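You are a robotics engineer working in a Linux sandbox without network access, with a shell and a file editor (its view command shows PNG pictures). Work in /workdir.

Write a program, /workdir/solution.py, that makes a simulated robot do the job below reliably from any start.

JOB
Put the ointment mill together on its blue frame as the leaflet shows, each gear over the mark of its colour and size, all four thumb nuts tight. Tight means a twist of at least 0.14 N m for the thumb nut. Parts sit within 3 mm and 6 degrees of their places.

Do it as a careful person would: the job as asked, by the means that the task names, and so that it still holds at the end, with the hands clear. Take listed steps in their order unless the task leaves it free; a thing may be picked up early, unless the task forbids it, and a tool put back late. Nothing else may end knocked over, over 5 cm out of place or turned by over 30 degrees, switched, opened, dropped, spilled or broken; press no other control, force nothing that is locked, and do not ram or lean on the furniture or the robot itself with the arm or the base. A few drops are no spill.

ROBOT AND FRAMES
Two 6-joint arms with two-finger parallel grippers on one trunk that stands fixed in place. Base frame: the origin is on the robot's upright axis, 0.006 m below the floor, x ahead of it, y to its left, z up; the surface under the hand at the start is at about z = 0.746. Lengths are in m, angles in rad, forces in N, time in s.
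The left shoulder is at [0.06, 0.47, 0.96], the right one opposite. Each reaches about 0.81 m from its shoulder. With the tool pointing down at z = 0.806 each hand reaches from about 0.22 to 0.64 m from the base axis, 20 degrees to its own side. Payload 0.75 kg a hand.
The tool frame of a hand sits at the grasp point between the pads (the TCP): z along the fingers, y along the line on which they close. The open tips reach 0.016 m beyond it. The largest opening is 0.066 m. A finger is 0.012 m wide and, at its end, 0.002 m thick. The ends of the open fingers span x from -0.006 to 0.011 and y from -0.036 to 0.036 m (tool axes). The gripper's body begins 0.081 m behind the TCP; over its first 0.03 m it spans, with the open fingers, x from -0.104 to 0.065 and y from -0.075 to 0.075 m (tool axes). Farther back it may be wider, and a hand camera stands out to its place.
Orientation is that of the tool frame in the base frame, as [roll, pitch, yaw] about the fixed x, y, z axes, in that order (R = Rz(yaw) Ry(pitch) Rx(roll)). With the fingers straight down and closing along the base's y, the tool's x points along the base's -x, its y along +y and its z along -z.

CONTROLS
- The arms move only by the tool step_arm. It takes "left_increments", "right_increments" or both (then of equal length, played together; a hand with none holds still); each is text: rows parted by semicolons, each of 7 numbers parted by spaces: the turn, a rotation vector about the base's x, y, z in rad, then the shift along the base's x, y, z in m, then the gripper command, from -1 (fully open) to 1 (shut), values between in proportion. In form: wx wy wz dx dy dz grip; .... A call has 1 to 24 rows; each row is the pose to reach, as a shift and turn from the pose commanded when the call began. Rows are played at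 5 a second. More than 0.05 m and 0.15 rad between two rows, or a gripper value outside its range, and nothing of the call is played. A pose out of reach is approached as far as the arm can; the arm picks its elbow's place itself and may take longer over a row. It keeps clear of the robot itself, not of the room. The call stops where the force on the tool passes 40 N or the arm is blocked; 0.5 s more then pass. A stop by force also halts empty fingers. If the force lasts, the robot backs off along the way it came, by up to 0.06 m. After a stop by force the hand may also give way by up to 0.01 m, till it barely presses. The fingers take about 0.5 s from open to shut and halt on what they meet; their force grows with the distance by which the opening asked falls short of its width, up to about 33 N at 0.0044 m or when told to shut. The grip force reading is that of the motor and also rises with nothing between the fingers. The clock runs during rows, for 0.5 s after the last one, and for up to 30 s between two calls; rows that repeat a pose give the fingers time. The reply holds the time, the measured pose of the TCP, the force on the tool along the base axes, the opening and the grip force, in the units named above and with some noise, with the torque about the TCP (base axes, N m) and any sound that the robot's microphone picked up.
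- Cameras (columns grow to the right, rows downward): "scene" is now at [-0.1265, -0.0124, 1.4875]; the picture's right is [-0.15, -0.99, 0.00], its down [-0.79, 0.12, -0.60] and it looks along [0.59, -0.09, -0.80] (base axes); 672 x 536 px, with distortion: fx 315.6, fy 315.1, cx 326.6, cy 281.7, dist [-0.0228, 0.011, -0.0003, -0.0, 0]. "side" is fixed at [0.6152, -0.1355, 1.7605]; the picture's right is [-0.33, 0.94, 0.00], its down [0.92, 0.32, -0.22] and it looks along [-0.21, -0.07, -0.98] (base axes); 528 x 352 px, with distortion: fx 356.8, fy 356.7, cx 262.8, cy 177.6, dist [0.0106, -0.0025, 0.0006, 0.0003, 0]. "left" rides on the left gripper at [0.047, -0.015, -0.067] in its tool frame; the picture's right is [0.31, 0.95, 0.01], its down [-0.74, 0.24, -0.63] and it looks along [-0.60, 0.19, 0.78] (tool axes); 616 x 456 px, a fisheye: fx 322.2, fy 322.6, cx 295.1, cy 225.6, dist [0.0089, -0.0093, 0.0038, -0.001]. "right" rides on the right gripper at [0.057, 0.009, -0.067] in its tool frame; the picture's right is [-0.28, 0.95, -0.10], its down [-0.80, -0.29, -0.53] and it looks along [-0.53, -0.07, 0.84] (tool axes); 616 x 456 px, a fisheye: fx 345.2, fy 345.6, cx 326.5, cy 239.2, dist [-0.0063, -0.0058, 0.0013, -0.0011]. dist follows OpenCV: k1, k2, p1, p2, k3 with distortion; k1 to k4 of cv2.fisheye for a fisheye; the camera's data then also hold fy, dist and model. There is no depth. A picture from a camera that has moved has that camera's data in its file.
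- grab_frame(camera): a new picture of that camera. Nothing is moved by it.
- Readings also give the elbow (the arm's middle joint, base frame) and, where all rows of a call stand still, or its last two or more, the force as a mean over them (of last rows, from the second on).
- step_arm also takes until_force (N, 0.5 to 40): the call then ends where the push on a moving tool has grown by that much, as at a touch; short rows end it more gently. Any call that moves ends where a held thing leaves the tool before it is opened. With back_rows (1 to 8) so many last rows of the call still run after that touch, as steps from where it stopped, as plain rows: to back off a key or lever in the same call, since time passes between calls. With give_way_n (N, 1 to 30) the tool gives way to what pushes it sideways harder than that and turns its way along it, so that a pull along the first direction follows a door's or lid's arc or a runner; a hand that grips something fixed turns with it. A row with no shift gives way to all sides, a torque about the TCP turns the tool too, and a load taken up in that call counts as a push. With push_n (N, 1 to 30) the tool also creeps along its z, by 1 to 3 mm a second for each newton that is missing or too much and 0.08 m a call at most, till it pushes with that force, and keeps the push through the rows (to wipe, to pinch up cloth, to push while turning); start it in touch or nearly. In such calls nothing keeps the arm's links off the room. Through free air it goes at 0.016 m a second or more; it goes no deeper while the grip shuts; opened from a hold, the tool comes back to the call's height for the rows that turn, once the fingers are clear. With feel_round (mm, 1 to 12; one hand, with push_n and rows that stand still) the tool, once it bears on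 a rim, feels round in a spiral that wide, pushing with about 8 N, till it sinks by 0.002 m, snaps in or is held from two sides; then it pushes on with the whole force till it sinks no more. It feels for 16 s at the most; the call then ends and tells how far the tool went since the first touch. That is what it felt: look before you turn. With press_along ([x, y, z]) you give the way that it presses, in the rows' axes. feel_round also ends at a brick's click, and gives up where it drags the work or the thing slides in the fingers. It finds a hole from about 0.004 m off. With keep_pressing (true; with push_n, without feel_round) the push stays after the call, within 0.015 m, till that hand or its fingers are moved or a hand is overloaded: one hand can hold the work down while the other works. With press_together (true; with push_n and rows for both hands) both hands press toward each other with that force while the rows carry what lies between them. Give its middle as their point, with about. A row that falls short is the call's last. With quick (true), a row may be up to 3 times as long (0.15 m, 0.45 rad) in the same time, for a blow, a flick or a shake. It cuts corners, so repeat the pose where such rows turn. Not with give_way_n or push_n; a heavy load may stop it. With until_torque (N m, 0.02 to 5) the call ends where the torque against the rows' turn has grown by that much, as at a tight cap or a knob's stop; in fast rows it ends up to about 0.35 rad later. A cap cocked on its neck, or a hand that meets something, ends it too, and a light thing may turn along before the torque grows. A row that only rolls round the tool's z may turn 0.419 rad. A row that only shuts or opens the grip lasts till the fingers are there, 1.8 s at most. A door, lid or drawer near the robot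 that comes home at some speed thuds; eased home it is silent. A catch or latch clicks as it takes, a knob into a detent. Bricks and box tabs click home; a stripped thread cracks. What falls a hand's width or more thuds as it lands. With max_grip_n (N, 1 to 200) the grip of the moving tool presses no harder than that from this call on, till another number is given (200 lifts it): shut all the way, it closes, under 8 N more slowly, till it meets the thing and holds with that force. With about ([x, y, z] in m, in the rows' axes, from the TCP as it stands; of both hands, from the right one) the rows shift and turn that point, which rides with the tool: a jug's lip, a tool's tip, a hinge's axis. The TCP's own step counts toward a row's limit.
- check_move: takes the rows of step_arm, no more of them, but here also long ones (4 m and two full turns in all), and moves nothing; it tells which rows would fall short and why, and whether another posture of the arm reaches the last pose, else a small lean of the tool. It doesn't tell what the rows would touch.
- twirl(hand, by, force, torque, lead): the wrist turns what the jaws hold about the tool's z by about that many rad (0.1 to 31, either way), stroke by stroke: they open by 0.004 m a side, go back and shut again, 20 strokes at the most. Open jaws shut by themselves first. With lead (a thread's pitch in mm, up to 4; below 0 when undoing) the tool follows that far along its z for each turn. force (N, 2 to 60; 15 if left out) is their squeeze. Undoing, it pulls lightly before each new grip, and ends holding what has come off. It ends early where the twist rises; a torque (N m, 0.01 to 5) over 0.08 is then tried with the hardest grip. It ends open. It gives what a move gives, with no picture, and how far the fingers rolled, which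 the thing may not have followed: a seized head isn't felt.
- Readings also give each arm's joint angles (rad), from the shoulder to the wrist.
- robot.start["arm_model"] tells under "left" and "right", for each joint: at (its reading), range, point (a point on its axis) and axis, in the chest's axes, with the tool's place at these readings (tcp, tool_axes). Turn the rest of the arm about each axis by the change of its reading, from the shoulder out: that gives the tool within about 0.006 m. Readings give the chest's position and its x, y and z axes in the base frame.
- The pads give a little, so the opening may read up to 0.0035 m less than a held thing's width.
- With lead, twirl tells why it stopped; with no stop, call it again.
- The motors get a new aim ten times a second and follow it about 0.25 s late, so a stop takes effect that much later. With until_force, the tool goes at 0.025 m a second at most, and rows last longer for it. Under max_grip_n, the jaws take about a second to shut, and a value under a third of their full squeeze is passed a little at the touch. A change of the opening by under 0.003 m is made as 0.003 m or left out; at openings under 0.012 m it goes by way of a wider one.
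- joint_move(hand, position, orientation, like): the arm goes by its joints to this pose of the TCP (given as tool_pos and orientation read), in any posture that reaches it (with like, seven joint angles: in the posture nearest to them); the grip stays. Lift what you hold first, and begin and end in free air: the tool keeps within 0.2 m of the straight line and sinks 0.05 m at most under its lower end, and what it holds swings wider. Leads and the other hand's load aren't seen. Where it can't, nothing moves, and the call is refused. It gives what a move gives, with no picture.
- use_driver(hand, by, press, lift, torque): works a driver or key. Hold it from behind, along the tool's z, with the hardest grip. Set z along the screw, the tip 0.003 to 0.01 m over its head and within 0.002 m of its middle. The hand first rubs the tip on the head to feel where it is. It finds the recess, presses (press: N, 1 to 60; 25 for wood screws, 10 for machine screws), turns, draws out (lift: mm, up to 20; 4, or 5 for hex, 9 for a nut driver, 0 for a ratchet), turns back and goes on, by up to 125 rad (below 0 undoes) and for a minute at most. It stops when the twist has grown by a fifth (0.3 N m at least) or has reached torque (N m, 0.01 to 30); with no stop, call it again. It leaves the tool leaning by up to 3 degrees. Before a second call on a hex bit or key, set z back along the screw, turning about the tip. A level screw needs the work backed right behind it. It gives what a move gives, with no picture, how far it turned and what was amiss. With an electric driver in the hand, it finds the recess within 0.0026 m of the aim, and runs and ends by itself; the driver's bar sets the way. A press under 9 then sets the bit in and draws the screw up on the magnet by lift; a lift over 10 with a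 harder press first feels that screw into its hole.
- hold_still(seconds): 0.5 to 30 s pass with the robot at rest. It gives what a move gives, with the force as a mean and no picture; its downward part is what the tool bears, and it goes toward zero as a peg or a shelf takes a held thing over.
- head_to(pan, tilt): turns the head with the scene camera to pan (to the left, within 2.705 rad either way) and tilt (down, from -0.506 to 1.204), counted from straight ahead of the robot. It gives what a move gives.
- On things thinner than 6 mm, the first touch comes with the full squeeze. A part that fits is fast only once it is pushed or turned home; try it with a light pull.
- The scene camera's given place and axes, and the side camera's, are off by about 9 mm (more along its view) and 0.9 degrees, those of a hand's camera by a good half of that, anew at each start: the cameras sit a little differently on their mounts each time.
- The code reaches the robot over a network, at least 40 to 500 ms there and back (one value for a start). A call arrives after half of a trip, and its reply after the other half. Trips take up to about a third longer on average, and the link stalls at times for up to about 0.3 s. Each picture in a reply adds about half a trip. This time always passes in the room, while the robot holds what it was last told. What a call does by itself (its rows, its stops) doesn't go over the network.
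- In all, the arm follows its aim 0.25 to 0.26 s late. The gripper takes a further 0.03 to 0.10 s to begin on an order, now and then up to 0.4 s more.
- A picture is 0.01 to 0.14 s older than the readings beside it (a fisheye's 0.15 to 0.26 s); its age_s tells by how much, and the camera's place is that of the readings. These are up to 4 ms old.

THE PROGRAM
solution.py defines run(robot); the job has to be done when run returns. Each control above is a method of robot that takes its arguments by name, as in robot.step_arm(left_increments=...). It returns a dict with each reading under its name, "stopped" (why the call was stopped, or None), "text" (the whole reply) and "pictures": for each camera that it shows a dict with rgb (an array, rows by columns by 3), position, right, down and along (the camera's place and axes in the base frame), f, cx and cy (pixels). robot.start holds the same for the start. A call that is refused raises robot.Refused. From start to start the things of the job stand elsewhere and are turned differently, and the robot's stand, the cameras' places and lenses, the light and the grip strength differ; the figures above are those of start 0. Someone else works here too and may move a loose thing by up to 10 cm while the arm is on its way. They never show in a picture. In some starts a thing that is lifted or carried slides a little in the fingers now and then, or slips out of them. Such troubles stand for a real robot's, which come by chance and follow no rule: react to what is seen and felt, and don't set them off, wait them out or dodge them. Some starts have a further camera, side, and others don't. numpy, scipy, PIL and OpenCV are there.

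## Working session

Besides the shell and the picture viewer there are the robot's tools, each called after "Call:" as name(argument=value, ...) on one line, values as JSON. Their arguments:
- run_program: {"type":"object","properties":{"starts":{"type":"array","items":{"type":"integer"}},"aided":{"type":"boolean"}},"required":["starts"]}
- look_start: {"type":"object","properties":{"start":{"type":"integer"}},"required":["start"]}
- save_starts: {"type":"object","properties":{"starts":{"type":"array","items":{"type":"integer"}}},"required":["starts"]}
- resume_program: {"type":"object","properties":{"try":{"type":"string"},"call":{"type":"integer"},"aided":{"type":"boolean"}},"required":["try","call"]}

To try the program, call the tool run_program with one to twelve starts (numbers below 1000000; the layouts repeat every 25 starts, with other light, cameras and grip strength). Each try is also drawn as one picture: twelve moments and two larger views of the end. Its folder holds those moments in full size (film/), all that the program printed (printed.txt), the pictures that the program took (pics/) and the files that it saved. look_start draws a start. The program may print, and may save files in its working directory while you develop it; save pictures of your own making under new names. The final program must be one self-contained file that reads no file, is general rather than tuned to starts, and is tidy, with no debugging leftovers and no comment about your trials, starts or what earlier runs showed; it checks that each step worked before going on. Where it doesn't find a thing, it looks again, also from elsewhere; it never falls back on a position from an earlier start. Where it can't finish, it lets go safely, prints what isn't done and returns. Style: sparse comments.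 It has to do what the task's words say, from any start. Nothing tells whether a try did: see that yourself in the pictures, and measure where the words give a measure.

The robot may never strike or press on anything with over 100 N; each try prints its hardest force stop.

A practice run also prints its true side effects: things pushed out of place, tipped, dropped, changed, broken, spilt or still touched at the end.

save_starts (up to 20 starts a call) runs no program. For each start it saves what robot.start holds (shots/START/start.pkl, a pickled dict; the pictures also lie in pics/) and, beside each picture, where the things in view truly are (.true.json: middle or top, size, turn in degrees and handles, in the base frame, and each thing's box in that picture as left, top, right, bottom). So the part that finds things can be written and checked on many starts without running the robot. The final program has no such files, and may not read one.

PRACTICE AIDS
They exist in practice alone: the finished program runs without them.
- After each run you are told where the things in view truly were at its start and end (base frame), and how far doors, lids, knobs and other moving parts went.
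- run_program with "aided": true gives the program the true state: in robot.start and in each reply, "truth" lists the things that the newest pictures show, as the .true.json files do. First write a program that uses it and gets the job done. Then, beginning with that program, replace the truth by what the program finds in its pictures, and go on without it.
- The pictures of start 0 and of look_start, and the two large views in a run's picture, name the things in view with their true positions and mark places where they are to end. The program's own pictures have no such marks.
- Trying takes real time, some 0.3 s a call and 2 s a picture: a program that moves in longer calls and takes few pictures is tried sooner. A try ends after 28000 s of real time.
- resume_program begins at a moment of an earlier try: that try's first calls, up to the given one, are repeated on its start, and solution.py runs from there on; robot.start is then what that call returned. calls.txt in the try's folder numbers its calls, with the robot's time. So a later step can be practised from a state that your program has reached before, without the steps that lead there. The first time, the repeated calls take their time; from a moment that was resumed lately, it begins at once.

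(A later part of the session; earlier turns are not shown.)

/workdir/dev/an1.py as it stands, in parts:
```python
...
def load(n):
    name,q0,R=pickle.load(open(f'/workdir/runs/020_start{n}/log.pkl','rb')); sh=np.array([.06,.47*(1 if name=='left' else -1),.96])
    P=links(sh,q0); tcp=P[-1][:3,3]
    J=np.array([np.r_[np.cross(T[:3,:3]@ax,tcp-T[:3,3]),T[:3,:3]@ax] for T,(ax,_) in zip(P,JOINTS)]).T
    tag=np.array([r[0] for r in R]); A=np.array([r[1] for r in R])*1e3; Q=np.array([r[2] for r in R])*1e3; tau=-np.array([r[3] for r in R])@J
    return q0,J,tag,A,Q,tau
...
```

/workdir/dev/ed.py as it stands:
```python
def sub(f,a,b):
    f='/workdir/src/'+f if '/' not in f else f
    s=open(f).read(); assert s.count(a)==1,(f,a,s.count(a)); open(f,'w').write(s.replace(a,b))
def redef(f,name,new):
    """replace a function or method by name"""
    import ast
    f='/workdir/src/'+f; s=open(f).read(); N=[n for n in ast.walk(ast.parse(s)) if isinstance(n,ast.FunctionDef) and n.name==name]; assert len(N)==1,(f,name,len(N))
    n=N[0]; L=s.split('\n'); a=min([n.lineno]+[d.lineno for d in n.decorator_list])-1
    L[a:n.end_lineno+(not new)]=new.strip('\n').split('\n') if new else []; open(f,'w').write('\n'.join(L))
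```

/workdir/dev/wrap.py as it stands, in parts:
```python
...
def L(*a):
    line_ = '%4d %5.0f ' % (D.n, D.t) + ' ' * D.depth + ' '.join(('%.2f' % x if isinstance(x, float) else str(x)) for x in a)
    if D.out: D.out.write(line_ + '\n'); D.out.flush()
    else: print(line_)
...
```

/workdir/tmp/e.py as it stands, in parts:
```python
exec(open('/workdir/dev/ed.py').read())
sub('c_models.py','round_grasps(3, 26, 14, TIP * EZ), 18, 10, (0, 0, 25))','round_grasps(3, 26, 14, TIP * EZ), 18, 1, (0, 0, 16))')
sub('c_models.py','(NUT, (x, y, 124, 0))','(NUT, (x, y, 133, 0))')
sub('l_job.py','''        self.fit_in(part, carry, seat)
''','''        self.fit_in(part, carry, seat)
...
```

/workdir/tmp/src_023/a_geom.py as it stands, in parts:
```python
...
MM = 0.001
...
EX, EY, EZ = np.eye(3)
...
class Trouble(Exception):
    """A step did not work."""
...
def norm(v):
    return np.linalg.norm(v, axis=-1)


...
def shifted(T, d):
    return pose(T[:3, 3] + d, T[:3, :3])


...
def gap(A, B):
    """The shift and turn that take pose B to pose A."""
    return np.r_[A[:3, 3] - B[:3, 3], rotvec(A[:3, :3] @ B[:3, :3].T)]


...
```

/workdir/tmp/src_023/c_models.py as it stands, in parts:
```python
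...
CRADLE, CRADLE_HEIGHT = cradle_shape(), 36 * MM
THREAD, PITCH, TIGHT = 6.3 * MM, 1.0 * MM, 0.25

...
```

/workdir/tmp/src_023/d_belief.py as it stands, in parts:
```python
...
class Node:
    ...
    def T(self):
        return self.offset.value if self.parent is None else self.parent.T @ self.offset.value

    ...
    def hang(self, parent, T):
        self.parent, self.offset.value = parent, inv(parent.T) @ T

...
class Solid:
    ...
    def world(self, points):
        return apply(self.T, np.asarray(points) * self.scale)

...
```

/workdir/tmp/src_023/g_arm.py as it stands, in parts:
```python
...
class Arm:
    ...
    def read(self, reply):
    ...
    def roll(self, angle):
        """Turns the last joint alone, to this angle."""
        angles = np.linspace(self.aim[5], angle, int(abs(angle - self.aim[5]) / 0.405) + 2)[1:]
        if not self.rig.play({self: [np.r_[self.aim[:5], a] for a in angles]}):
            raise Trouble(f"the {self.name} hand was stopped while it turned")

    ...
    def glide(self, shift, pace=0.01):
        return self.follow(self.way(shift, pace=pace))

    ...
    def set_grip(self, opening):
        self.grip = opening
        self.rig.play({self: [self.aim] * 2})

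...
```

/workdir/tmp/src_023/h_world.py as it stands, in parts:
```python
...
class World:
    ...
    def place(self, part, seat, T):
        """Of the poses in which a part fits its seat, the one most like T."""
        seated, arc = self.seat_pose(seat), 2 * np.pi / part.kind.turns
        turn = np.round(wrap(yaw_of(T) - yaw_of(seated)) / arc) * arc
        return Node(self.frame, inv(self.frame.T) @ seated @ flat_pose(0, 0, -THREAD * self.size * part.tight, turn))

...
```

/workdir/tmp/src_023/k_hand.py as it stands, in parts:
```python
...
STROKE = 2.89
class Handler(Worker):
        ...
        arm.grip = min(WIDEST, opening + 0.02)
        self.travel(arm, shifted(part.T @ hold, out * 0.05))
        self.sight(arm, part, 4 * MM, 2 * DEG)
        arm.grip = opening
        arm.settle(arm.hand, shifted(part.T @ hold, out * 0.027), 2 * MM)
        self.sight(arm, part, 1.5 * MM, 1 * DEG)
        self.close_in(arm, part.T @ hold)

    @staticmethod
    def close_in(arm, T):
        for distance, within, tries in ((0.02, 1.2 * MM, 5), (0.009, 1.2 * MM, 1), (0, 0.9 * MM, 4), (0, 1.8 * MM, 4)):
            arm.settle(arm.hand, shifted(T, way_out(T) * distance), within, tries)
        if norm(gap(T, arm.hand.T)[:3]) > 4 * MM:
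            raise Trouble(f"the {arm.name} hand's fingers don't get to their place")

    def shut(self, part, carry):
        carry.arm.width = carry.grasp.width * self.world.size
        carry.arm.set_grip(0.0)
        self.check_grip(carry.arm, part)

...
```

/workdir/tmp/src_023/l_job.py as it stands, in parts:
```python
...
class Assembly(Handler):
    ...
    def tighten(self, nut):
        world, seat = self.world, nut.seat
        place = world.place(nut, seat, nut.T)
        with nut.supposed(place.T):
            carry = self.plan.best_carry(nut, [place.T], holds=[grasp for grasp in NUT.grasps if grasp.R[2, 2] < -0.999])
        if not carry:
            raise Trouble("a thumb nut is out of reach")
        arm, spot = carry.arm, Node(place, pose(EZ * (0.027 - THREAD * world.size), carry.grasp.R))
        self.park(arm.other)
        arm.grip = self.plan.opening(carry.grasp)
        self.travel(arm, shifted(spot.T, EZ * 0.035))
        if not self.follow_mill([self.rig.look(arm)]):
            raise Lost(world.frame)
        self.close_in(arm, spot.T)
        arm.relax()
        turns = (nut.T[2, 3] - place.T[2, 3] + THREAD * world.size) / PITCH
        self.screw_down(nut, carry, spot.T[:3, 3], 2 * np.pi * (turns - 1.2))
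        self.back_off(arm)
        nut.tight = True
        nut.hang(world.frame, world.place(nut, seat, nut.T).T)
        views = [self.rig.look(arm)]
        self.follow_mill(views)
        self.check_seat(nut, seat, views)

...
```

View /workdir/tmp/m.png

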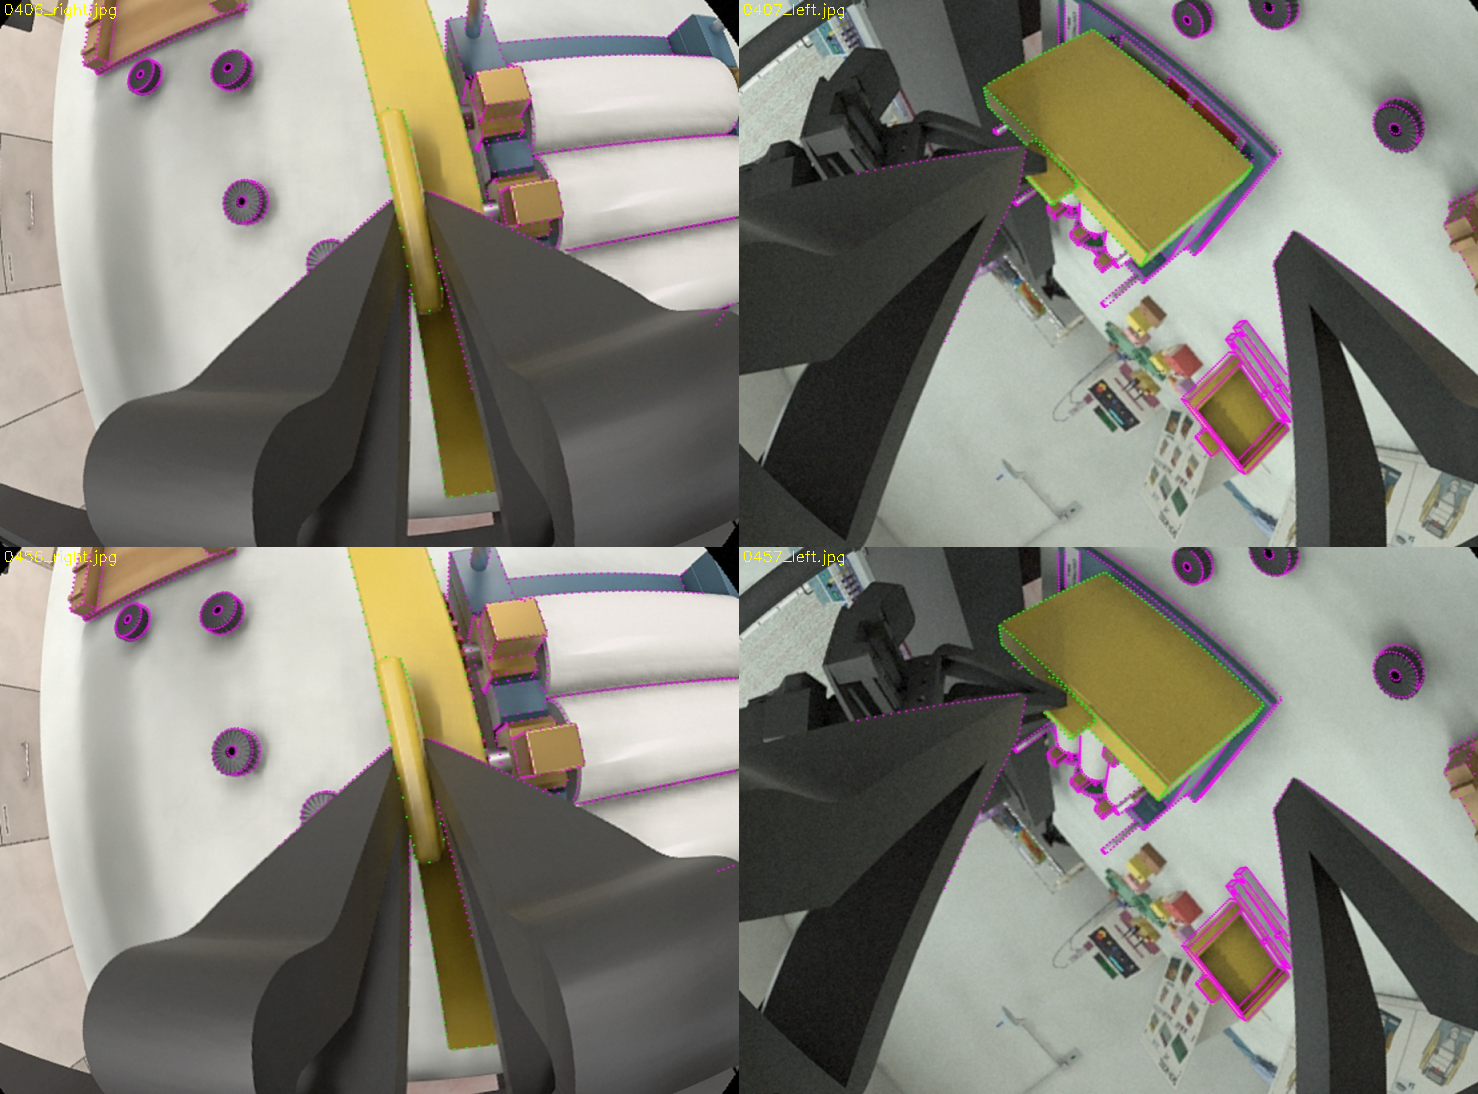

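```bash
cd /workdir && cat > dev/ins.py <<'E'
import glob,re,sys,numpy as np,collections
S=collections.defaultdict(list); F=collections.defaultdict(list)
for d in sorted(glob.glob('/workdir/runs/%s*'%sys.argv[1])):
    try: L=open(d+'/log.txt').read().split('\n')
    except: continue
    cur=None
    for l in L:
        w=l.split()
        if len(w)<4: continue
        if w[2]=='fit_in': name=' '.join(w[3:]); name=name if 'nut' not in name else 'nut'
        if w[2]=='insert': cur=dict(n=0,q=[],arm=w[-1][1],two=',' in w[-1],s=[])
        if cur and w[2]=='=sink': cur['n']+=1; cur['s'].append(np.array(re.search(r'\[(.*)\]',l)[1].split(),float))
        if cur and w[2]=='=settle': cur['q'].append(float(w[-1]))
        if cur and w[2]=='misfit': cur['m']=np.array(re.search(r'\[(.*)\]',l)[1].split(),float)
        if cur and w[2] in('release','TROUBLE'):
            S[name].append((np.median(cur['q'] or [0]),cur['n'],cur['arm']+('' if cur['two'] else '1')+('!' if w[2]=='TROUBLE' else '')))
            if 'm' in cur and w[2]=='release': F[name].append(cur['m'])
            cur=None
np.set_printoptions(precision=1,suppress=True)
for k,v in S.items(): print(k,'misfit',np.mean(F[k],0),np.std(F[k],0)[:3],'\n   ',' '.join('%.2f:%d%s'%x for x in sorted(v) if k!='nut' or x[1]>1 or x[0]<.6).replace('0.','.'))
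E
python3 dev/ins.py "02[1-4]"
```

```text
drive roller (0,31,82,0) misfit [ 0.6  0.2  0.1  0.1 -0.1 -0.1] [0.6 0.2 0.2] 
    .48:1l1 .58:1l .81:1l .82:1l .82:1l .83:1l .88:2l .89:3l .91:1l .92:1l .94:1l .94:1l .99:1l 1.02:2l 1.05:1l 1.08:1l 1.12:1l 1.12:1l 1.16:1l 1.16:1l 1.18:1l 1.19:1l 1.24:1l 1.25:1l 1.28:1l
feed roller (0,68,82,0) misfit [-0.3 -0.1 -0.  -0.5  0.4 -0. ] [0.6 0.3 0.7] 
    .52:1l .56:1l .58:1l .59:1l .62:1l .62:1l .62:1l .64:1l .64:1l .65:1l .66:1l .68:1l .69:1l .69:1l .69:1l .71:1l .73:1l .76:1l .77:1l .78:1l .82:1l .82:1l .86:1l .87:1l
outlet roller (0,-6,82,0) misfit [ 0.4  0.2  0.3  0.   0.1 -0.1] [0.7 0.2 0.3] 
    .55:1l .62:1l .70:1l .73:1l .74:1l .77:1l .78:2l .79:1l .83:1l .86:1l .89:1l .92:1l .94:1l .96:1l .97:1l .97:1l .99:1l 1.00:1l 1.01:1l 1.13:1l 1.18:1l 1.19:1l 1.21:1l 1.37:1l
pot (0,-87.4000,12,0) misfit [-0.2  0.1  1.4  0.3 -0.3 -0. ] [0.4 0.6 0.4] 
    .59:9l .62:1l .64:3l .69:1l .77:2l .83:2l .89:1l .92:2l 1.01:1l 1.02:1l 1.02:1l 1.04:1l 1.05:1l 1.07:2l 1.08:1l 1.13:1l 1.17:1l 1.18:1l 1.27:1r 1.30:1l 1.30:1r 1.68:0r! 1.68:1r 1.69:1r
chute (0,-43,12,0) misfit [-0.2  0.1  1.1 -0.  -1.6 -0.2] [0.3 0.4 0.3] 
    1.17:1r 1.25:1r 1.28:1r 1.29:1r 1.31:1r 1.31:3r 1.31:1r 1.33:1r 1.34:1r 1.35:3r 1.37:1r 1.38:1r 1.40:1r 1.45:1r 1.60:1r 1.62:1r 1.63:1r 1.63:2r 1.66:1r 1.68:1r 1.68:1r 1.73:1r
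guard (-87,31,12,180) misfit [ 0.6 -0.5  1.3  0.2  2.2 -0. ] [0.3 0.4 0.5] 
    .17:15r! .33:1r .40:13r .41:1r .46:4r .49:1r .52:4r .54:1r .56:7r .56:1r .57:1r .60:1r .60:4r .61:1r .67:1r .67:2r .68:1r .79:1r .79:1r .80:1r .80:1r .96:1r
guard (87,31,12,0) misfit [-0.2 -0.1  0.1 -0.3 -0.6 -0.1] [0.4 0.4 0.3] 
    1.29:1r 1.33:1r1 1.34:1r 1.35:1r 1.38:1r 1.38:1r 1.38:2r 1.43:1r 1.48:1r 1.50:1r1 1.51:1r 1.51:2r 1.60:1r 1.61:1r 1.62:1r 1.62:1r1 1.63:1r 1.64:1r 1.65:1r 1.69:1r 1.75:1r1
clamp bar (-62,31,112,0) misfit [-0.6  0.5  0.4 -0.2 -0.7  0.1] [0.2 0.4 0.3] 
    .58:1r .60:1r .61:1r .62:2r .65:1r .65:1r .68:1r .69:1r .69:1r .69:1r .70:1r .70:2r .72:1r .92:1r .94:1r .94:1r 1.02:1r 1.02:1r 1.13:1r 1.16:3r
clamp bar (62,31,112,0) misfit [-0.3  0.4 -0.  -0.2 -0.3 -0.1] [0.2 0.4 0.2] 
    1.04:1r 1.17:1r 1.19:1r 1.19:1r 1.20:1r 1.23:1r 1.25:1r 1.31:3r 1.31:1r 1.37:1r 1.37:1r 1.41:2r 1.42:1r 1.47:1r 1.47:2r 1.49:1r 1.58:1r 1.59:1r 1.65:7r 1.69:1r
nut misfit [ 0.1  0.   0.5 -0.3 -0.5 -0. ] [0.3 0.3 0.7] 
    .46:1l .56:1l .57:2l .58:1l .64:3l .64:11l .71:2l .74:2l .74:2l .78:4l .80:2l .80:2l .92:8l 1.26:3l 1.75:2r
hopper (0,49.5000,105.7000,0) misfit [ 0.6 -0.4  0.8  0.4 -0.  -0. ] [0.6 0.6 0.3] 
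    .66:1r1 .67:2r .68:1r .74:1r .80:1r .81:4r .84:1r .86:1r .88:1r1 .89:1r1 .89:1r1 1.14:1r 1.17:1r1 1.19:1r 1.19:1r 1.25:1r1 1.25:1r 1.34:1r
```

```bash
cd /workdir && cat > dev/slides.py <<'E'
import re,sys,glob,numpy as np
for d in sorted(glob.glob('/workdir/runs/%s*'%sys.argv[1])):
    out=[];held=None;n=0
    try: L=open(d+'/log.txt').read().split('\n')
    except: continue
    for l in L:
        w=l.split()
        if len(w)<3: continue
        if w[2]=='pick': pk=1
        if w[2]=='=set_grip' and w[4]=='0.00' and globals().get('pk'): held=1; pk=0; n+=1
        if w[2] in('release','recover','insert','=sink'): held=None
        if 'left the tool' in l and held: out.append('#%d OUT'%n)
        if 'TROUBLE sight' in l: out.append('(moved %s)'%w[5])
        m=re.search(r'=track (\D+) [\d.]+ .*moved \[([^\]]*)\]',l)
        if m and held:
            v=np.array(m[2].split(),float)
            if v[2]<-1.8 or np.linalg.norm(v[3:])>4: out.append('#%d.%d %s dz%.0f dxy%.0f r%.0f'%(n,held,m[1].split()[-1],v[2],np.hypot(*v[:2]),np.linalg.norm(v[3:])))
            held+=1
    if n: print(d[14:],n,'|'.join(out))
E
python3 dev/slides.py "0[12][0-9]"
```

```text
013_start13 6 (moved chute)
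013_start14 11 
013_start22 2 
013_start8 1 
021_start13 15 #11.2 nut dz0 dxy1 r6
021_start14 3 #3 OUT
021_start22 15 #8.1 guard dz-4 dxy1 r0|#14.2 nut dz0 dxy1 r8
021_start8 14 #4.2 pot dz-10 dxy1 r1|#5.2 chute dz-3 dxy8 r7
022_start10 17 #15.2 nut dz-1 dxy1 r6
022_start12 16 #12.2 nut dz0 dxy1 r5|#15.2 nut dz1 dxy1 r5
022_start3 14 #9.2 guard dz-4 dxy2 r0
022_start4 16 #8.2 guard dz1 dxy10 r5
022_start6 19 (moved thumb)
022_start7 17 #4.2 roller dz-3 dxy1 r1|#5.2 roller dz-3 dxy1 r2|#9.2 guard dz-3 dxy2 r1|#10.2 guard dz-4 dxy2 r1
022_start9 3 
023_start0 13 #5.2 roller dz-6 dxy1 r3|#9 OUT|#11.2 guard dz-5 dxy1 r1
023_start1 15 (moved pot)|#9.1 bar dz-2 dxy1 r3|#10.1 bar dz-2 dxy1 r3|#13.2 nut dz0 dxy1 r4
023_start11 16 
023_start15 15 
023_start2 18 #13.2 bar dz-2 dxy2 r1|#18.2 hopper dz1 dxy3 r4
023_start3 17 (moved thumb)|#4.3 roller dz-3 dxy1 r2|#13.2 nut dz-0 dxy1 r5
023_start5 15 
023_start9 17 (moved chute)
024_start16 17 
024_start17 6 #6 OUT
024_start18 12 #4.2 roller dz-6 dxy2 r4|(moved pot)|#10.1 bar dz-2 dxy2 r2
024_start19 17 (moved chute)|(moved chute)|#15.2 nut dz-2 dxy2 r7|#16.2 nut dz0 dxy1 r4
024_start20 5 (moved pot)
024_start21 16 
024_start23 7 #7.2 guard dz1 dxy8 r4
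024_start24 1 (moved chute)
```

```bash
cd /workdir
python3 - <<'E'
exec(open('dev/ed.py').read())
# nuts
redef('k_hand.py','screw_down','''
    def wring(self, arm, free):
        """One stroke, by short steps past the `free` angle; true where the nut has come tight."""
        start, opening, twists = arm.hand.T, arm.opening, [0.0] * 3
        while arm.aim[5] < STROKE:
            step = min(0.1 if twists[-1] > 0.6 * TIGHT else max(0.4, free), STROKE + 0.01 - arm.aim[5])
            arm.roll(arm.aim[5] + step)
            twists.append(arm.twist)
            free -= step
            # On a nut that turns no farther, weak fingers begin to roll off sideways.
            rolling_off = norm(gap(arm.hand.T, start)[:2]) > 4 * MM and arm.opening < opening - MM
            if rolling_off or (np.mean(twists[-3:]) > TIGHT and twists[-1] > TIGHT):
                return max(twists) > TIGHT + 0.03
        return False

    def screw_down(self, nut, carry, spot):
        """Turns the nut stroke by stroke till it is tight."""
        arm = carry.arm
        for _ in range(13):
            arm.roll(-STROKE)
            error = spot - EZ * min(nut.turns * 0.87 * PITCH, 4 * MM) - arm.hand.T[:3, 3]
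            if norm(error * (1, 1, 0.6)) > 1.8 * MM:
                arm.glide(0.7 * error)
            self.shut(nut, carry)
            free = 2 * np.pi * (THREAD * self.world.size / PITCH - 0.8 - nut.turns)
            nut.turns += STROKE / np.pi
            tight = self.wring(arm, free)
            arm.set_grip(self.plan.opening(carry.grasp))
            if tight:
                return
        raise Trouble("a thumb nut doesn't get tight")
''')
E
grep -h "screw_down thumb" runs/02[34]*/log.txt | awk '{printf "%.1f ", $NF/6.283+1.2}'; python3 - <<'E'
import glob,re,numpy as np
out=[]
for d in sorted(glob.glob('runs/02[1-4]*')):
    try: L=open(d+'/log.txt').read().split('\n'); M={int(l.split()[0]):l for l in open(d+'/moves.txt')}
    except: continue
    o=[]
    for i,l in enumerate(L):
        if ' screw_down thumb' in l:
            a=int(l.split()[0]); j=i+1
            while '=set_grip' in L[j]: j+=1
            b=int(L[j-1].split()[0])
            R=[re.search(r'tz(\S+) q6 (\S+) o(\S+)/(\d+)',M[k]) for k in range(a+1,b) if k in M]
            R=np.array([[float(x) for x in r.groups()] for r in R if r]); 
            if len(R)<12: continue
            dq=np.diff(R[:,1]); o.append('%.1f'%(dq[dq>0.03].sum()/6.283))
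    if o: out.append(' '.join(o))
print(' | '.join(out))
E
```

```text
5.1 5.2 5.4 5.6 5.8 6.0 6.1 6.4 6.0 5.9 6.1 6.2 7.3 7.0 7.3 7.2 5.5 5.7 6.0 5.9 6.3 6.5 6.7 6.7 5.3 5.7 5.6 5.8 7.1 7.1 7.1 7.6 6.5 6.5 6.4 6.4 6.4 6.4 6.3 6.3 6.3 6.1 7.7 7.7 7.9 7.7 7.5 7.1 7.5 7.4 6.3 6.4 6.4 5.5 | 5.7 5.5 5.7 5.5 | 7.2 6.4 7.2 6.4 | 6.9 6.9 7.0 7.0 | 5.3 4.6 5.4 4.6 | 5.6 | 6.9 6.4 7.2 6.4 | 5.7 5.2 5.7 5.7 | 5.4 4.6 5.5 4.6 | 5.2 5.2 5.2 5.2 | 5.6 6.5 5.6 5.7 | 5.7 5.7 5.6 5.7 | 7.1 6.4 7.1 6.4 | 5.6 5.5 5.6 5.5 | 6.5 5.5 6.4 6.4 | 5.3 5.3 5.3 5.4 | 7.0 7.0 7.2 7.1 | 6.4 | 7.6 6.4 7.4 6.4 | 7.2 6.4 7.2 6.4
```

```bash
cd /workdir && python3 - <<'E'
import glob,re,numpy as np
for d in ['024_start19','024_start21','022_start7','021_start8']:
    d='runs/'+d
    L=open(d+'/log.txt').read().split('\n'); M={int(l.split()[0]):l for l in open(d+'/moves.txt')}
    for i,l in enumerate(L):
        if ' screw_down thumb' in l:
            a=int(l.split()[0]); j=i+1
            while '=set_grip' in L[j]: j+=1
            b=int(L[j-1].split()[0])
            R=[re.search(r'tz(\S+) q6 (\S+) o(\S+)/(\d+)',M[k]) for k in range(a+1,b) if k in M]
            R=np.array([[float(x) for x in r.groups()] for r in R if r]); 
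            mf=[x for x in L[j:j+6] if 'misfit' in x][0]; tr=[x for x in L[j:j+6] if '=track' in x][0]
            import pickle
            n0=[x for x in L[i-14:i] if '=track thumb' in x][-1]
            def z(n):
                f=glob.glob(d+'/raw/%04d*.truth'%int(n))[0]; return sorted((o['centre'][2],o['yaw']) for o in pickle.load(open(f,'rb')) if 'nut' in o['name'] and o['centre'][2]>.82)[-1][0]
            print(d[5:],l.split()[5],'strokes',(j-i-1)//2,' '.join('%.1f:%d'%(q,100*t) for t,q in R[-6:,:2]),'yaw',re.search(r'yaw \S+/(\S+)',n0)[1],re.search(r'yaw \S+/(\S+)',tr)[1],z(n0.split()[0]),z(tr.split()[0]))
E
```

```text
024_start19 <right strokes 9 -2.9:-1 -2.5:-1 -2.1:3 -1.7:16 -1.6:24 -1.5:28 yaw -42 169 0.876 0.869
024_start19 <left strokes 8 -1.5:3 -1.9:-1 -2.3:3 -2.7:16 -2.8:24 -2.9:26 yaw -161 107 0.876 0.869
024_start19 <right strokes 9 2.8:21 2.9:28 2.9:3 -2.9:4 -2.9:-12 -2.5:52 yaw -49 -145 0.876 0.869
024_start19 <left strokes 8 -1.1:-1 -1.5:3 -1.9:5 -2.3:20 -2.4:23 -2.5:30 yaw 82 -10 0.876 0.869
024_start21 <right strokes 8 0.7:1 1.1:-1 1.5:14 1.6:19 1.7:27 1.8:28 yaw -16 -73 0.872 0.865
024_start21 <left strokes 8 -0.7:-4 -1.1:2 -1.5:-1 -1.9:19 -2.0:27 -2.1:36 yaw 158 80 0.872 0.865
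024_start21 <right strokes 8 0.3:3 0.7:4 1.1:-2 1.5:15 1.6:19 1.7:32 yaw 161 110 0.872 0.865
024_start21 <left strokes 8 -1.1:7 -1.5:22 -1.6:23 -1.7:13 -1.8:12 -2.1:40 yaw 130 70 0.872 0.865
022_start7 <right strokes 6 0.7:7 1.1:9 1.5:5 1.9:6 2.3:27 2.4:28 yaw -80 130 0.881 0.876
022_start7 <left strokes 6 -1.1:5 -1.5:3 -1.9:1 -2.3:9 -2.7:27 -2.8:39 yaw -166 44 0.881 0.876
022_start7 <right strokes 6 0.8:10 1.2:5 1.6:7 2.0:8 2.4:24 2.5:32 yaw -176 29 0.881 0.876
022_start7 <left strokes 6 -0.5:6 -0.9:8 -1.3:6 -1.7:8 -2.1:23 -2.2:27 yaw 139 -6 0.881 0.876Traceback (most recent call last):
  File "<stdin>", line 17, in <module>
  File "<stdin>", line 16, in z
IndexError: list index out of range
```

```bash
cd /workdir && python3 - <<'E'
exec(open('dev/ed.py').read())
redef('k_hand.py','screw_down','''
    def screw_down(self, nut, carry, spot, bottom):
        """Turns the nut stroke by stroke till it is tight, which is expected at the height `bottom`."""
        arm = carry.arm
        for stroke in range(13):
            arm.roll(-STROKE)
            error = spot - EZ * min(stroke, 5) * 0.8 * MM - arm.hand.T[:3, 3]
            if norm(error * (1, 1, 0.6)) > 1.8 * MM:
                arm.glide(0.7 * error)
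            self.shut(nut, carry)
            free = 2 * np.pi * ((nut.T[2, 3] - bottom) / PITCH - 1.2)
            nut.hang(nut.parent, shifted(nut.T, -EZ * PITCH * STROKE / np.pi))
            tight = self.wring(arm, free)
            arm.set_grip(self.plan.opening(carry.grasp))
            if tight:
                return
        raise Trouble("a thumb nut doesn't get tight")
''')
sub('k_hand.py','    def wring(self, arm, free):','    @staticmethod\n    def wring(arm, free):')
sub('l_job.py','''        turns = (nut.T[2, 3] - place.T[2, 3] + THREAD * world.size) / PITCH
        self.screw_down(nut, carry, spot.T[:3, 3], 2 * np.pi * (turns - 1.2))
''','''        self.screw_down(nut, carry, spot.T[:3, 3], place.T[2, 3] - THREAD * world.size)
''')
sub('c_models.py','6.3 * MM, 1.0 * MM, 0.25','6.3 * MM, 1.0 * MM, 0.205')
E
python3 - <<'E'
# Monte Carlo of the stop rule: true twist reached, by friction offset and slip limit
import numpy as np
r=np.random.default_rng(0)
for lim in (.19,.22,.3):
  for off in (.01,.03):
    out=[];ex=[]
    for _ in range(20000):
        a=-r.uniform(0,.4); tw=list(off+r.normal(0,.038,3)); n=0
        while 1:
            a+=.1 if tw[-1]>.6*.205 else .4; t=min(lim,max(0,.45*a)); tw.append(t+off+r.normal(0,.038))
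            if np.mean(tw[-3:])>.205 and tw[-1]>.205: break
        out.append(t); ex.append(max(0,a-lim/.45))
    print(lim,off,np.percentile(out,[.01,.1,1,50]).round(3),np.percentile(ex,[50,90,99]).round(2))
E
cat src/e_view.py src/f_fit.py
```

```text
0.19 0.01 [0.178 0.19  0.19  0.19 ] [0.5  1.32 2.48]
0.19 0.03 [0.154 0.175 0.19  0.19 ] [0.28 0.6  1.05]
0.22 0.01 [0.174 0.196 0.216 0.22 ] [0.23 0.45 0.78]
0.22 0.03 [0.16  0.175 0.197 0.22 ] [0.15 0.32 0.48]
0.3 0.01 [0.178 0.196 0.218 0.295] [0.   0.11 0.22]
0.3 0.03 [0.16  0.177 0.198 0.275] [0.   0.06 0.17]
# ---------------------------------------------------------------- pictures

BINS = 8
# For each paint, the range of hue, saturation and brightness against the room's white.
COLOURS = (((178, 0.12, 0), (238, 1, 9)), ((36, 0.38, 0.3), (62, 1, 9)), ((-20, 0.35, 0), (20, 1, 9)),
           ((95, 0.25, 0), (160, 1, 9)), ((20, 0.33, 0), (52, 1, 9)), ((-60, 0, 0), (300, 0.22, 0.6)),
           ((-60, 0, 0.6), (300, 0.2, 9)), ((-60, 0, 0), (300, 0.22, 9)))


def camera_pose(picture):
    u, _, vt = np.linalg.svd(np.array([picture["right"], picture["down"], picture["along"]]).T)
    return pose(picture["position"], u @ vt)


def bin_of(normals):
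    return np.rint(np.arctan2(normals[..., 1], normals[..., 0]) * BINS / np.pi).astype(int) % BINS


class View:
    """A picture with its lens, its camera and the parts of the robot that block it."""

    def __init__(self, picture, camera, blockers=()):
        self.camera, self.blockers, self.T = camera, list(blockers), camera.T
        self.rgb = np.ascontiguousarray(picture["rgb"], dtype=np.uint8)
        self.size = np.array(self.rgb.shape[1::-1])
        self.focal = np.array([picture["f"], picture.get("fy", picture["f"])])
        self.centre = np.array([picture["cx"], picture["cy"]])
        self.fisheye = picture.get("model") == "fisheye"
        self.dist = np.r_[picture.get("dist", ()), np.zeros(5)]
        self.image = cv2.GaussianBlur(np.sqrt(self.rgb.astype(np.float32) + 12) * 20, (0, 0), 0.6)
        self.free = np.zeros(self.rgb.shape[:2], np.uint8)
        self.free[3:-3, 3:-3] = 1
        if self.fisheye:
            rows, columns = np.indices(self.free.shape)
            self.free[np.hypot(columns - self.size[0] / 2, rows - self.size[1] / 2) > 0.44 * norm(self.size)] = 0
        self.distances, self.paints = self._edge_distances(), self._paints()

    def _paints(self):
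        smooth = cv2.GaussianBlur(self.rgb.astype(np.float32), (0, 0), 1) + 1
        pixels = smooth[::4, ::4].reshape(-1, 3)
        pixels = pixels[pixels.max(1) >= 0.7 * np.percentile(pixels.max(1), 90)]
        paleness = pixels.min(1) / pixels.max(1)
        hsv = cv2.cvtColor(smooth / np.median(pixels[paleness >= min(0.75, np.median(paleness))], 0), cv2.COLOR_RGB2HSV)
        hsv[..., 0] = (hsv[..., 0] + 60) % 360 - 60
        return np.array([cv2.inRange(hsv, np.array(low, float), np.array(high, float)) > 0 for low, high in COLOURS])

    def _edge_distances(self):
        """For each direction, how many pixels it is to the nearest edge that runs that way."""
        smooth = cv2.GaussianBlur(self.image, (0, 0), 0.6)
        dx, dy = cv2.Sobel(smooth, cv2.CV_32F, 1, 0), cv2.Sobel(smooth, cv2.CV_32F, 0, 1)
        channel = np.hypot(dx, dy).argmax(2)[..., None]
        dx, dy = (np.take_along_axis(d, channel, 2)[..., 0] for d in (dx, dy))
        low = max(14.0, 2.5 * np.percentile(np.hypot(dx, dy), 30))
        edges = cv2.Canny((4 * dx).astype(np.int16), (4 * dy).astype(np.int16), 4 * low, 8 * low, L2gradient=True) > 0
        angle = np.arctan2(dy, dx)
        return np.array([cv2.distanceTransform(np.uint8(~edges | (abs(np.sin(angle - k * np.pi / BINS)) > 0.34)),
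                                               cv2.DIST_L2, 3).clip(0, 200) for k in range(BINS)], np.float16)

    def uncovered(self, solids):
        rows, columns = np.mgrid[1:self.size[1]:3, 1:self.size[0]:3]
        far = self.eye + 2 * self.rays(np.c_[columns.ravel(), rows.ravel()])
        mask = cv2.resize(np.uint8(self.sees(far, solids).reshape(rows.shape)), self.size.tolist())
        return cv2.erode(mask * self.free, np.ones((3, 3), np.uint8))

    def evidence(self, solids, width):
        """For each edge direction and each paint, what a pixel says for it where the solids don't explain it."""
        near = 1 / (1 + (np.float32(self.distances) / np.float32(width)) ** 2)
        edges = [layer - cv2.blur(layer, (int(10 * width) | 1,) * 2) for layer in near]
        return np.float16(np.concatenate([edges, self.paints - np.float32(0.6)]) * self.uncovered(solids))

    def refresh(self):
        self.T = self.camera.T
        return self

    def moved(self, T):
        """The same lens at another pose."""
        view = copy.copy(self)
        view.T = T
        return view

    @property
    def eye(self):
        return self.T[:3, 3]

    def _lens(self, points):
        x, y, z = np.moveaxis(points, -1, 0)
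        k = self.dist
        if self.fisheye:
            r = np.maximum(np.hypot(x, y), 1e-9)
            angle = np.arctan2(r, z)
            a2 = np.minimum(angle * angle, 2)
            gain = angle * (1 + a2 * (k[0] + a2 * (k[1] + a2 * (k[2] + a2 * k[3])))) / r
            return np.stack([x * gain, y * gain], -1)
        x, y = x / np.maximum(z, 1e-3), y / np.maximum(z, 1e-3)
        r2 = np.minimum(x * x + y * y, 3)
        gain = 1 + r2 * (k[0] + r2 * (k[1] + r2 * k[4])) + 2 * k[2] * y + 2 * k[3] * x
        return np.stack([x * gain + k[3] * r2, y * gain + k[2] * r2], -1)

    def project(self, points):
        return self._lens((points - self.eye) @ self.T[:3, :3]) * self.focal + self.centre

    def rays(self, pixels):
        wanted = (np.asarray(pixels, float) - self.centre) / self.focal
        guess = wanted.copy()
        for _ in range(5):
            r = np.maximum(norm(guess), 1e-9)[..., None]
            ray = np.concatenate([guess, r / np.tan(r) if self.fisheye else np.ones_like(r)], -1)
            guess = guess + wanted - self._lens(ray)
        return unit(ray) @ self.T[:3, :3].T

    def cell(self, pixels):
        index = np.clip(np.rint(pixels), 0, self.size - 1).astype(np.intp)
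        return index[..., 1], index[..., 0]

    def shows(self, pixels):
        return self.free[self.cell(pixels)] > 0

    def sees(self, points, solids):
        keep = self.shows(self.project(points))
        for solid in solids:
            if keep.any():
                keep[keep] = ~solid.hides(self.eye, points[keep] + 2 * MM * unit(self.eye - points[keep]), 0.3 * MM)
        return keep

    def edges(self, solid, others=(), framed=True):
        """The visible edge points of a solid: places, normals in the picture and weights."""
        points, tangents, weights = solid.shape.outline(solid.local(self.eye))
        points, tangents = solid.world(points), tangents @ solid.T[:3, :3].T
        spread = norm(np.cross(unit(points - self.eye), tangents))
        keep = (spread > 0.2) & (self.sees(points, others) if framed else True)
        points, tangents = points[keep], tangents[keep]
        along = unit(self.project(points + 1e-4 * tangents) - self.project(points))
        return points, along[:, ::-1] * [-1, 1], (weights * np.minimum(1, 1.5 * spread))[keep]

    def slopes(self, points, origin):
        """Pixels that each point moves for a shift, a turn about the base's origin and a growth from `origin`."""
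        pixels = self.project(points)
        g = np.stack([self.project(points + 1e-5 * e) - pixels for e in np.eye(3)], 2) / 1e-5
        return np.concatenate([g, np.cross(points[:, None], g), g @ (points - origin)[..., None]], 2)

    def steps(self, pixels, normals, span, count=4):
        """Offsets and strengths (0 to 1) of the clearest changes of colour along each normal."""
        offsets = np.arange(-span - 1.5, span + 1.6, 0.5)
        line = pixels[:, None] + offsets[:, None] * normals[:, None]
        along = (normals[:, ::-1] * [1, -1])[:, None]
        profile = sum(cv2.remap(self.image, (line + d * along).astype(np.float32), None, cv2.INTER_CUBIC,
                                borderMode=cv2.BORDER_REPLICATE) for d in (-1.5, -0.5, 0.5, 1.5)) / 4
        change = norm(profile[:, 2:] - profile[:, :-2]) / np.sqrt(3)
        before, here, after = change[:, :-2], change[:, 1:-1], change[:, 2:]
        nearby = cv2.dilate(change, np.ones((1, 11), np.uint8))[:, 1:-1]
        peak = (here > before) & (here >= after) & (here > 0.35 * nearby) & self.shows(line[:, 2:-2])
        place = offsets[2:-2] + 0.25 * (after - before) / np.maximum(2 * here - before - after, 1e-6)
        strength = np.where(peak, here, 0)
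        best = np.argsort(-strength, 1)[:, :count]
        strength = np.take_along_axis(strength, best, 1)
        return np.where(strength > 0, np.take_along_axis(place, best, 1), 99), strength ** 2 / (strength ** 2 + 12)


# ---------------------------------------------------------------- fitting bodies to pictures

class Sighting:
    """The edges of one body in one view, and how they move with the unknowns."""

    def __init__(self, belief, root, view, body, others):
        solid = body.solid()
        hiding = [other.solid() for other in others + view.blockers if other is not body]
        points, self.normals, self.weights = view.refresh().edges(solid, hiding)
        self.view, self.pixels = view, view.project(points)
        self.slopes = view.slopes(points, solid.T[:3, 3])
        self.across = (self.slopes * self.normals[..., None]).sum(1)
        motion = belief.matrix(body.twists()) - belief.matrix(view.camera.twists())
        self.motion = np.vstack([motion, belief.matrix([(body.scale, np.eye(1) / solid.scale)])]) @ root
        middle = points.mean(0) if len(points) else solid.middle
        blur = 0.1 * MM + 0.0005 * norm(middle - view.eye)
        floor = np.zeros((7, 7))
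        floor[:6, :6] = twist_matrix(pose(middle)) * np.repeat([blur, blur / body.shape.reach], 3)
        floor[:, 6] = np.r_[solid.T[:3, 3] - middle, 0, 0, 0, 1] * blur / body.shape.reach
        self.floor = floor @ floor.T


def align(sightings, rng):
    """Searches the range that the belief allows for the step that lays the edges on those of the pictures."""
    picks = [rng.permutation(len(s.pixels))[:220] for s in sightings]
    moves = [(s.slopes[p] @ s.motion) for s, p in zip(sightings, picks)]
    stacked = np.concatenate(moves)
    _, sizes, axes = np.linalg.svd(stacked.reshape(-1, stacked.shape[2]), full_matrices=False)
    sizes = sizes / np.sqrt(len(stacked))
    axes, sizes = axes[sizes > 0.7], sizes[sizes > 0.7]
    if not len(sizes) or sizes[0] < 1.5:
        return np.zeros(stacked.shape[2])
    moves = [m @ axes.T for m in moves]

    def merit(steps, width):
        total = 0
        for s, p, m in zip(sightings, picks, moves):
            cells = s.view.cell(s.pixels[p] + np.einsum("pak,nk->npa", m, steps, optimize=True))
            distances = np.float32(s.view.distances[(bin_of(s.normals[p]), *cells)])
            total = total + 1 / (1 + (distances / width) ** 2) @ s.weights[p]
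        return total / len(stacked) - 0.004 * (steps ** 2).sum(1)

    steps = np.vstack([np.zeros(len(sizes)), 1.3 * rng.normal(size=(2500, len(sizes)))])
    for width in np.geomspace(max(2.0, sizes[0] / 4), 1.2, 7):
        best = steps[np.argsort(-merit(steps, width))[:40]]
        scatter = rng.normal(size=(800, len(sizes))) * np.minimum(0.6 * width / sizes, 0.6)
        steps = np.vstack([best, np.tile(best, (20, 1)) + scatter])
    return best[0] @ axes


def match(sightings, moved, span, widths):
    """Least squares on the nearest edges; gives the step, its information and the share of edges that agree."""
    found = [s.view.steps(s.pixels, s.normals, span) for s in sightings]
    own = [np.zeros(7) for _ in sightings]
    for width in np.repeat(widths, 2):
        information, pull, terms, shares = np.eye(len(moved)), -moved, [], []
        for s, (offsets, strengths), twist in zip(sightings, found, own):
            fits = strengths * np.exp(-0.5 * ((offsets - (s.across @ twist)[:, None]) / width) ** 2)
            weights = s.weights * fits.max(1)
            weighted = s.across.T * weights * 0.3 / width ** 2
            h, c = weighted @ s.across, weighted @ offsets[np.arange(len(fits)), fits.argmax(1)]
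            soften = np.linalg.inv(np.eye(7) + h @ s.floor)
            terms.append((soften @ h, soften @ c))
            information = information + s.motion.T @ terms[-1][0] @ s.motion
            pull = pull + s.motion.T @ terms[-1][1]
            shares.append(weights.sum())
        step = np.linalg.solve(information, pull)
        own = [s.motion @ step + s.floor @ (c - h @ s.motion @ step) for s, (h, c) in zip(sightings, terms)]
    return step, information, sum(shares) / sum(s.weights.sum() for s in sightings)


def fit(belief, pairs, others=(), search=True):
    """Updates the belief from (view, body) pairs; gives the share of edges that agree and how many there are."""
    root, moved = belief.root(), np.zeros(len(belief.owners))
    for span, widths in [(0, None)] * search + [(7, (3, 2, 1.4)), (4, (1.4, 1.0))]:
        sightings = [Sighting(belief, root, view, body, list(others)) for view, body in pairs]
        sightings = [s for s in sightings if s.weights.sum() > 8]
        if not sightings:
            return 0.0, 0.0
        if widths is None:
            step = align(sightings, np.random.default_rng(0))
        else:
            step, information, share = match(sightings, moved, span, widths)
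        belief.nudge(root @ step)
        moved = moved + step
    cov = root @ np.linalg.solve(information, root.T)
    belief.cov = (cov + cov.T) / 2
    return share, sum(s.weights.sum() for s in sightings)


def paint_share(views, body, others):
    """How well the colours agree, for the paint that agrees least."""
    solid, hits, counts = body.solid(), np.zeros(len(PAINTS)), np.zeros(len(PAINTS))
    for view in views:
        points, paints = body.shape.surface(solid.local(view.refresh().eye))
        points = solid.world(points)
        seen = view.sees(points, [other.solid() for other in others + view.blockers if other is not body])
        np.add.at(hits, paints, seen * view.paints[(paints, *view.cell(view.project(points)))])
        np.add.at(counts, paints, seen)
    return min(((hits + 2) / (counts + 2))[PAINTS.index(paint)] for paint in body.shape.paints
               if paint != "steel" or set(body.shape.paints) == {"steel"})


TILE, CELLS = 0.14, 29
OFFSETS = np.array(list(itertools.product(np.linspace(-1, 1, CELLS), repeat=2)))
KNOTS = np.array(list(itertools.product((-1, 0, 1), (-1, 0, 1), (0,))))
BLEND = np.prod([np.where(k == 0, 1 - u * u, u * (u + k) / 2)
                 for u, k in zip(OFFSETS.T[..., None], KNOTS.T)], 0).astype(np.float32)


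def tile_merit(view, evidence, solid):
    """How well the picture bears out the solid at each cell of the tile around it."""
    points, normals, weights = view.edges(solid, framed=False)
    every = slice(None, None, len(points) // 70 + 1)
    spots, paints = solid.shape.surface(solid.local(view.eye))
    points = np.vstack([points[every], solid.world(spots[::2])])
    layers = np.r_[bin_of(normals[every]), BINS + paints[::2]]
    weights = np.r_[weights[every] / weights[every].sum(), np.full(len(spots[::2]), 0.35 / len(spots[::2]))]
    knots = view.project(points + KNOTS[:, None] * TILE / 2).astype(np.float32) + np.float32(0.5)
    columns, rows = (np.clip(BLEND @ knots[..., i], 0, int(view.size[i]) - 1).astype(np.int32) for i in (0, 1))
    return np.float32(evidence.take((layers * view.size[1] + rows) * view.size[0] + columns)) @ np.float32(weights)


def scan(views, body, rest, region, others):
    """The poses on the table, turned from `rest` about the upright, at which the body shows best."""
    others = [other.solid() for other in others if other is not body]
    hiding = [others + [b.solid() for b in view.refresh().blockers] for view in views]
    arc = 2 * np.pi / body.shape.folds
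    count = int(arc * norm(apply(rest, body.shape.corners)[:, :2]).max() / (7 * MM)) + 1
    wanted = [PAINTS.index(paint) for paint in set(body.shape.paints)]
    evidence, peaks = {}, []
    for x, y in itertools.product(*(np.arange(low + TILE / 2, high + TILE / 2 - MM, TILE) for low, high in region)):
        height = apply(rest, body.shape.middle)[2]
        probes = np.c_[OFFSETS[::4] * (TILE / 2 + 0.7 * body.shape.reach) + (x, y), np.full(len(OFFSETS[::4]), height)]
        seen = [view.sees(probes, solids) for view, solids in zip(views, hiding)]
        worth = [s.mean() ** 2 / max(0.3, norm(view.eye - (x, y, height))) for view, s in zip(views, seen)]
        chosen = [i for i in np.argsort(worth)[::-1][:3] if seen[i].mean() > 0.15]
        shown = [views[i].paints[(slice(None), *views[i].cell(views[i].project(probes[seen[i]])))] for i in chosen]
        if not chosen or not np.hstack(shown)[wanted].any(1).all():
            continue
        for i in chosen:
            if i not in evidence:
                evidence[i] = views[i].evidence(hiding[i], np.clip(0.7 / (views[i].eye[2] - height), 1.2, 4))
        yaws = np.arange(count) * arc / count
        merits = np.array([np.mean([tile_merit(views[i], evidence[i], body.solid(flat_pose(x, y, 0, yaw) @ rest))
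                                    for i in chosen], 0) for yaw in yaws])
        best = merits.max(0).reshape(CELLS, CELLS)
        for cell in np.flatnonzero(best == cv2.dilate(best, np.ones((5, 5), np.uint8))):
            T = flat_pose(*(OFFSETS[cell] * TILE / 2 + (x, y)), 0, yaws[merits[:, cell].argmax()]) @ rest
            peaks.append((best.flat[cell], T))
    poses = []
    for _, T in sorted(peaks, key=lambda peak: -peak[0])[:80]:
        if all(norm(T[:2, 3] - known[:2, 3]) > 0.018 for known in poses):
            poses.append(T)
    return poses
```

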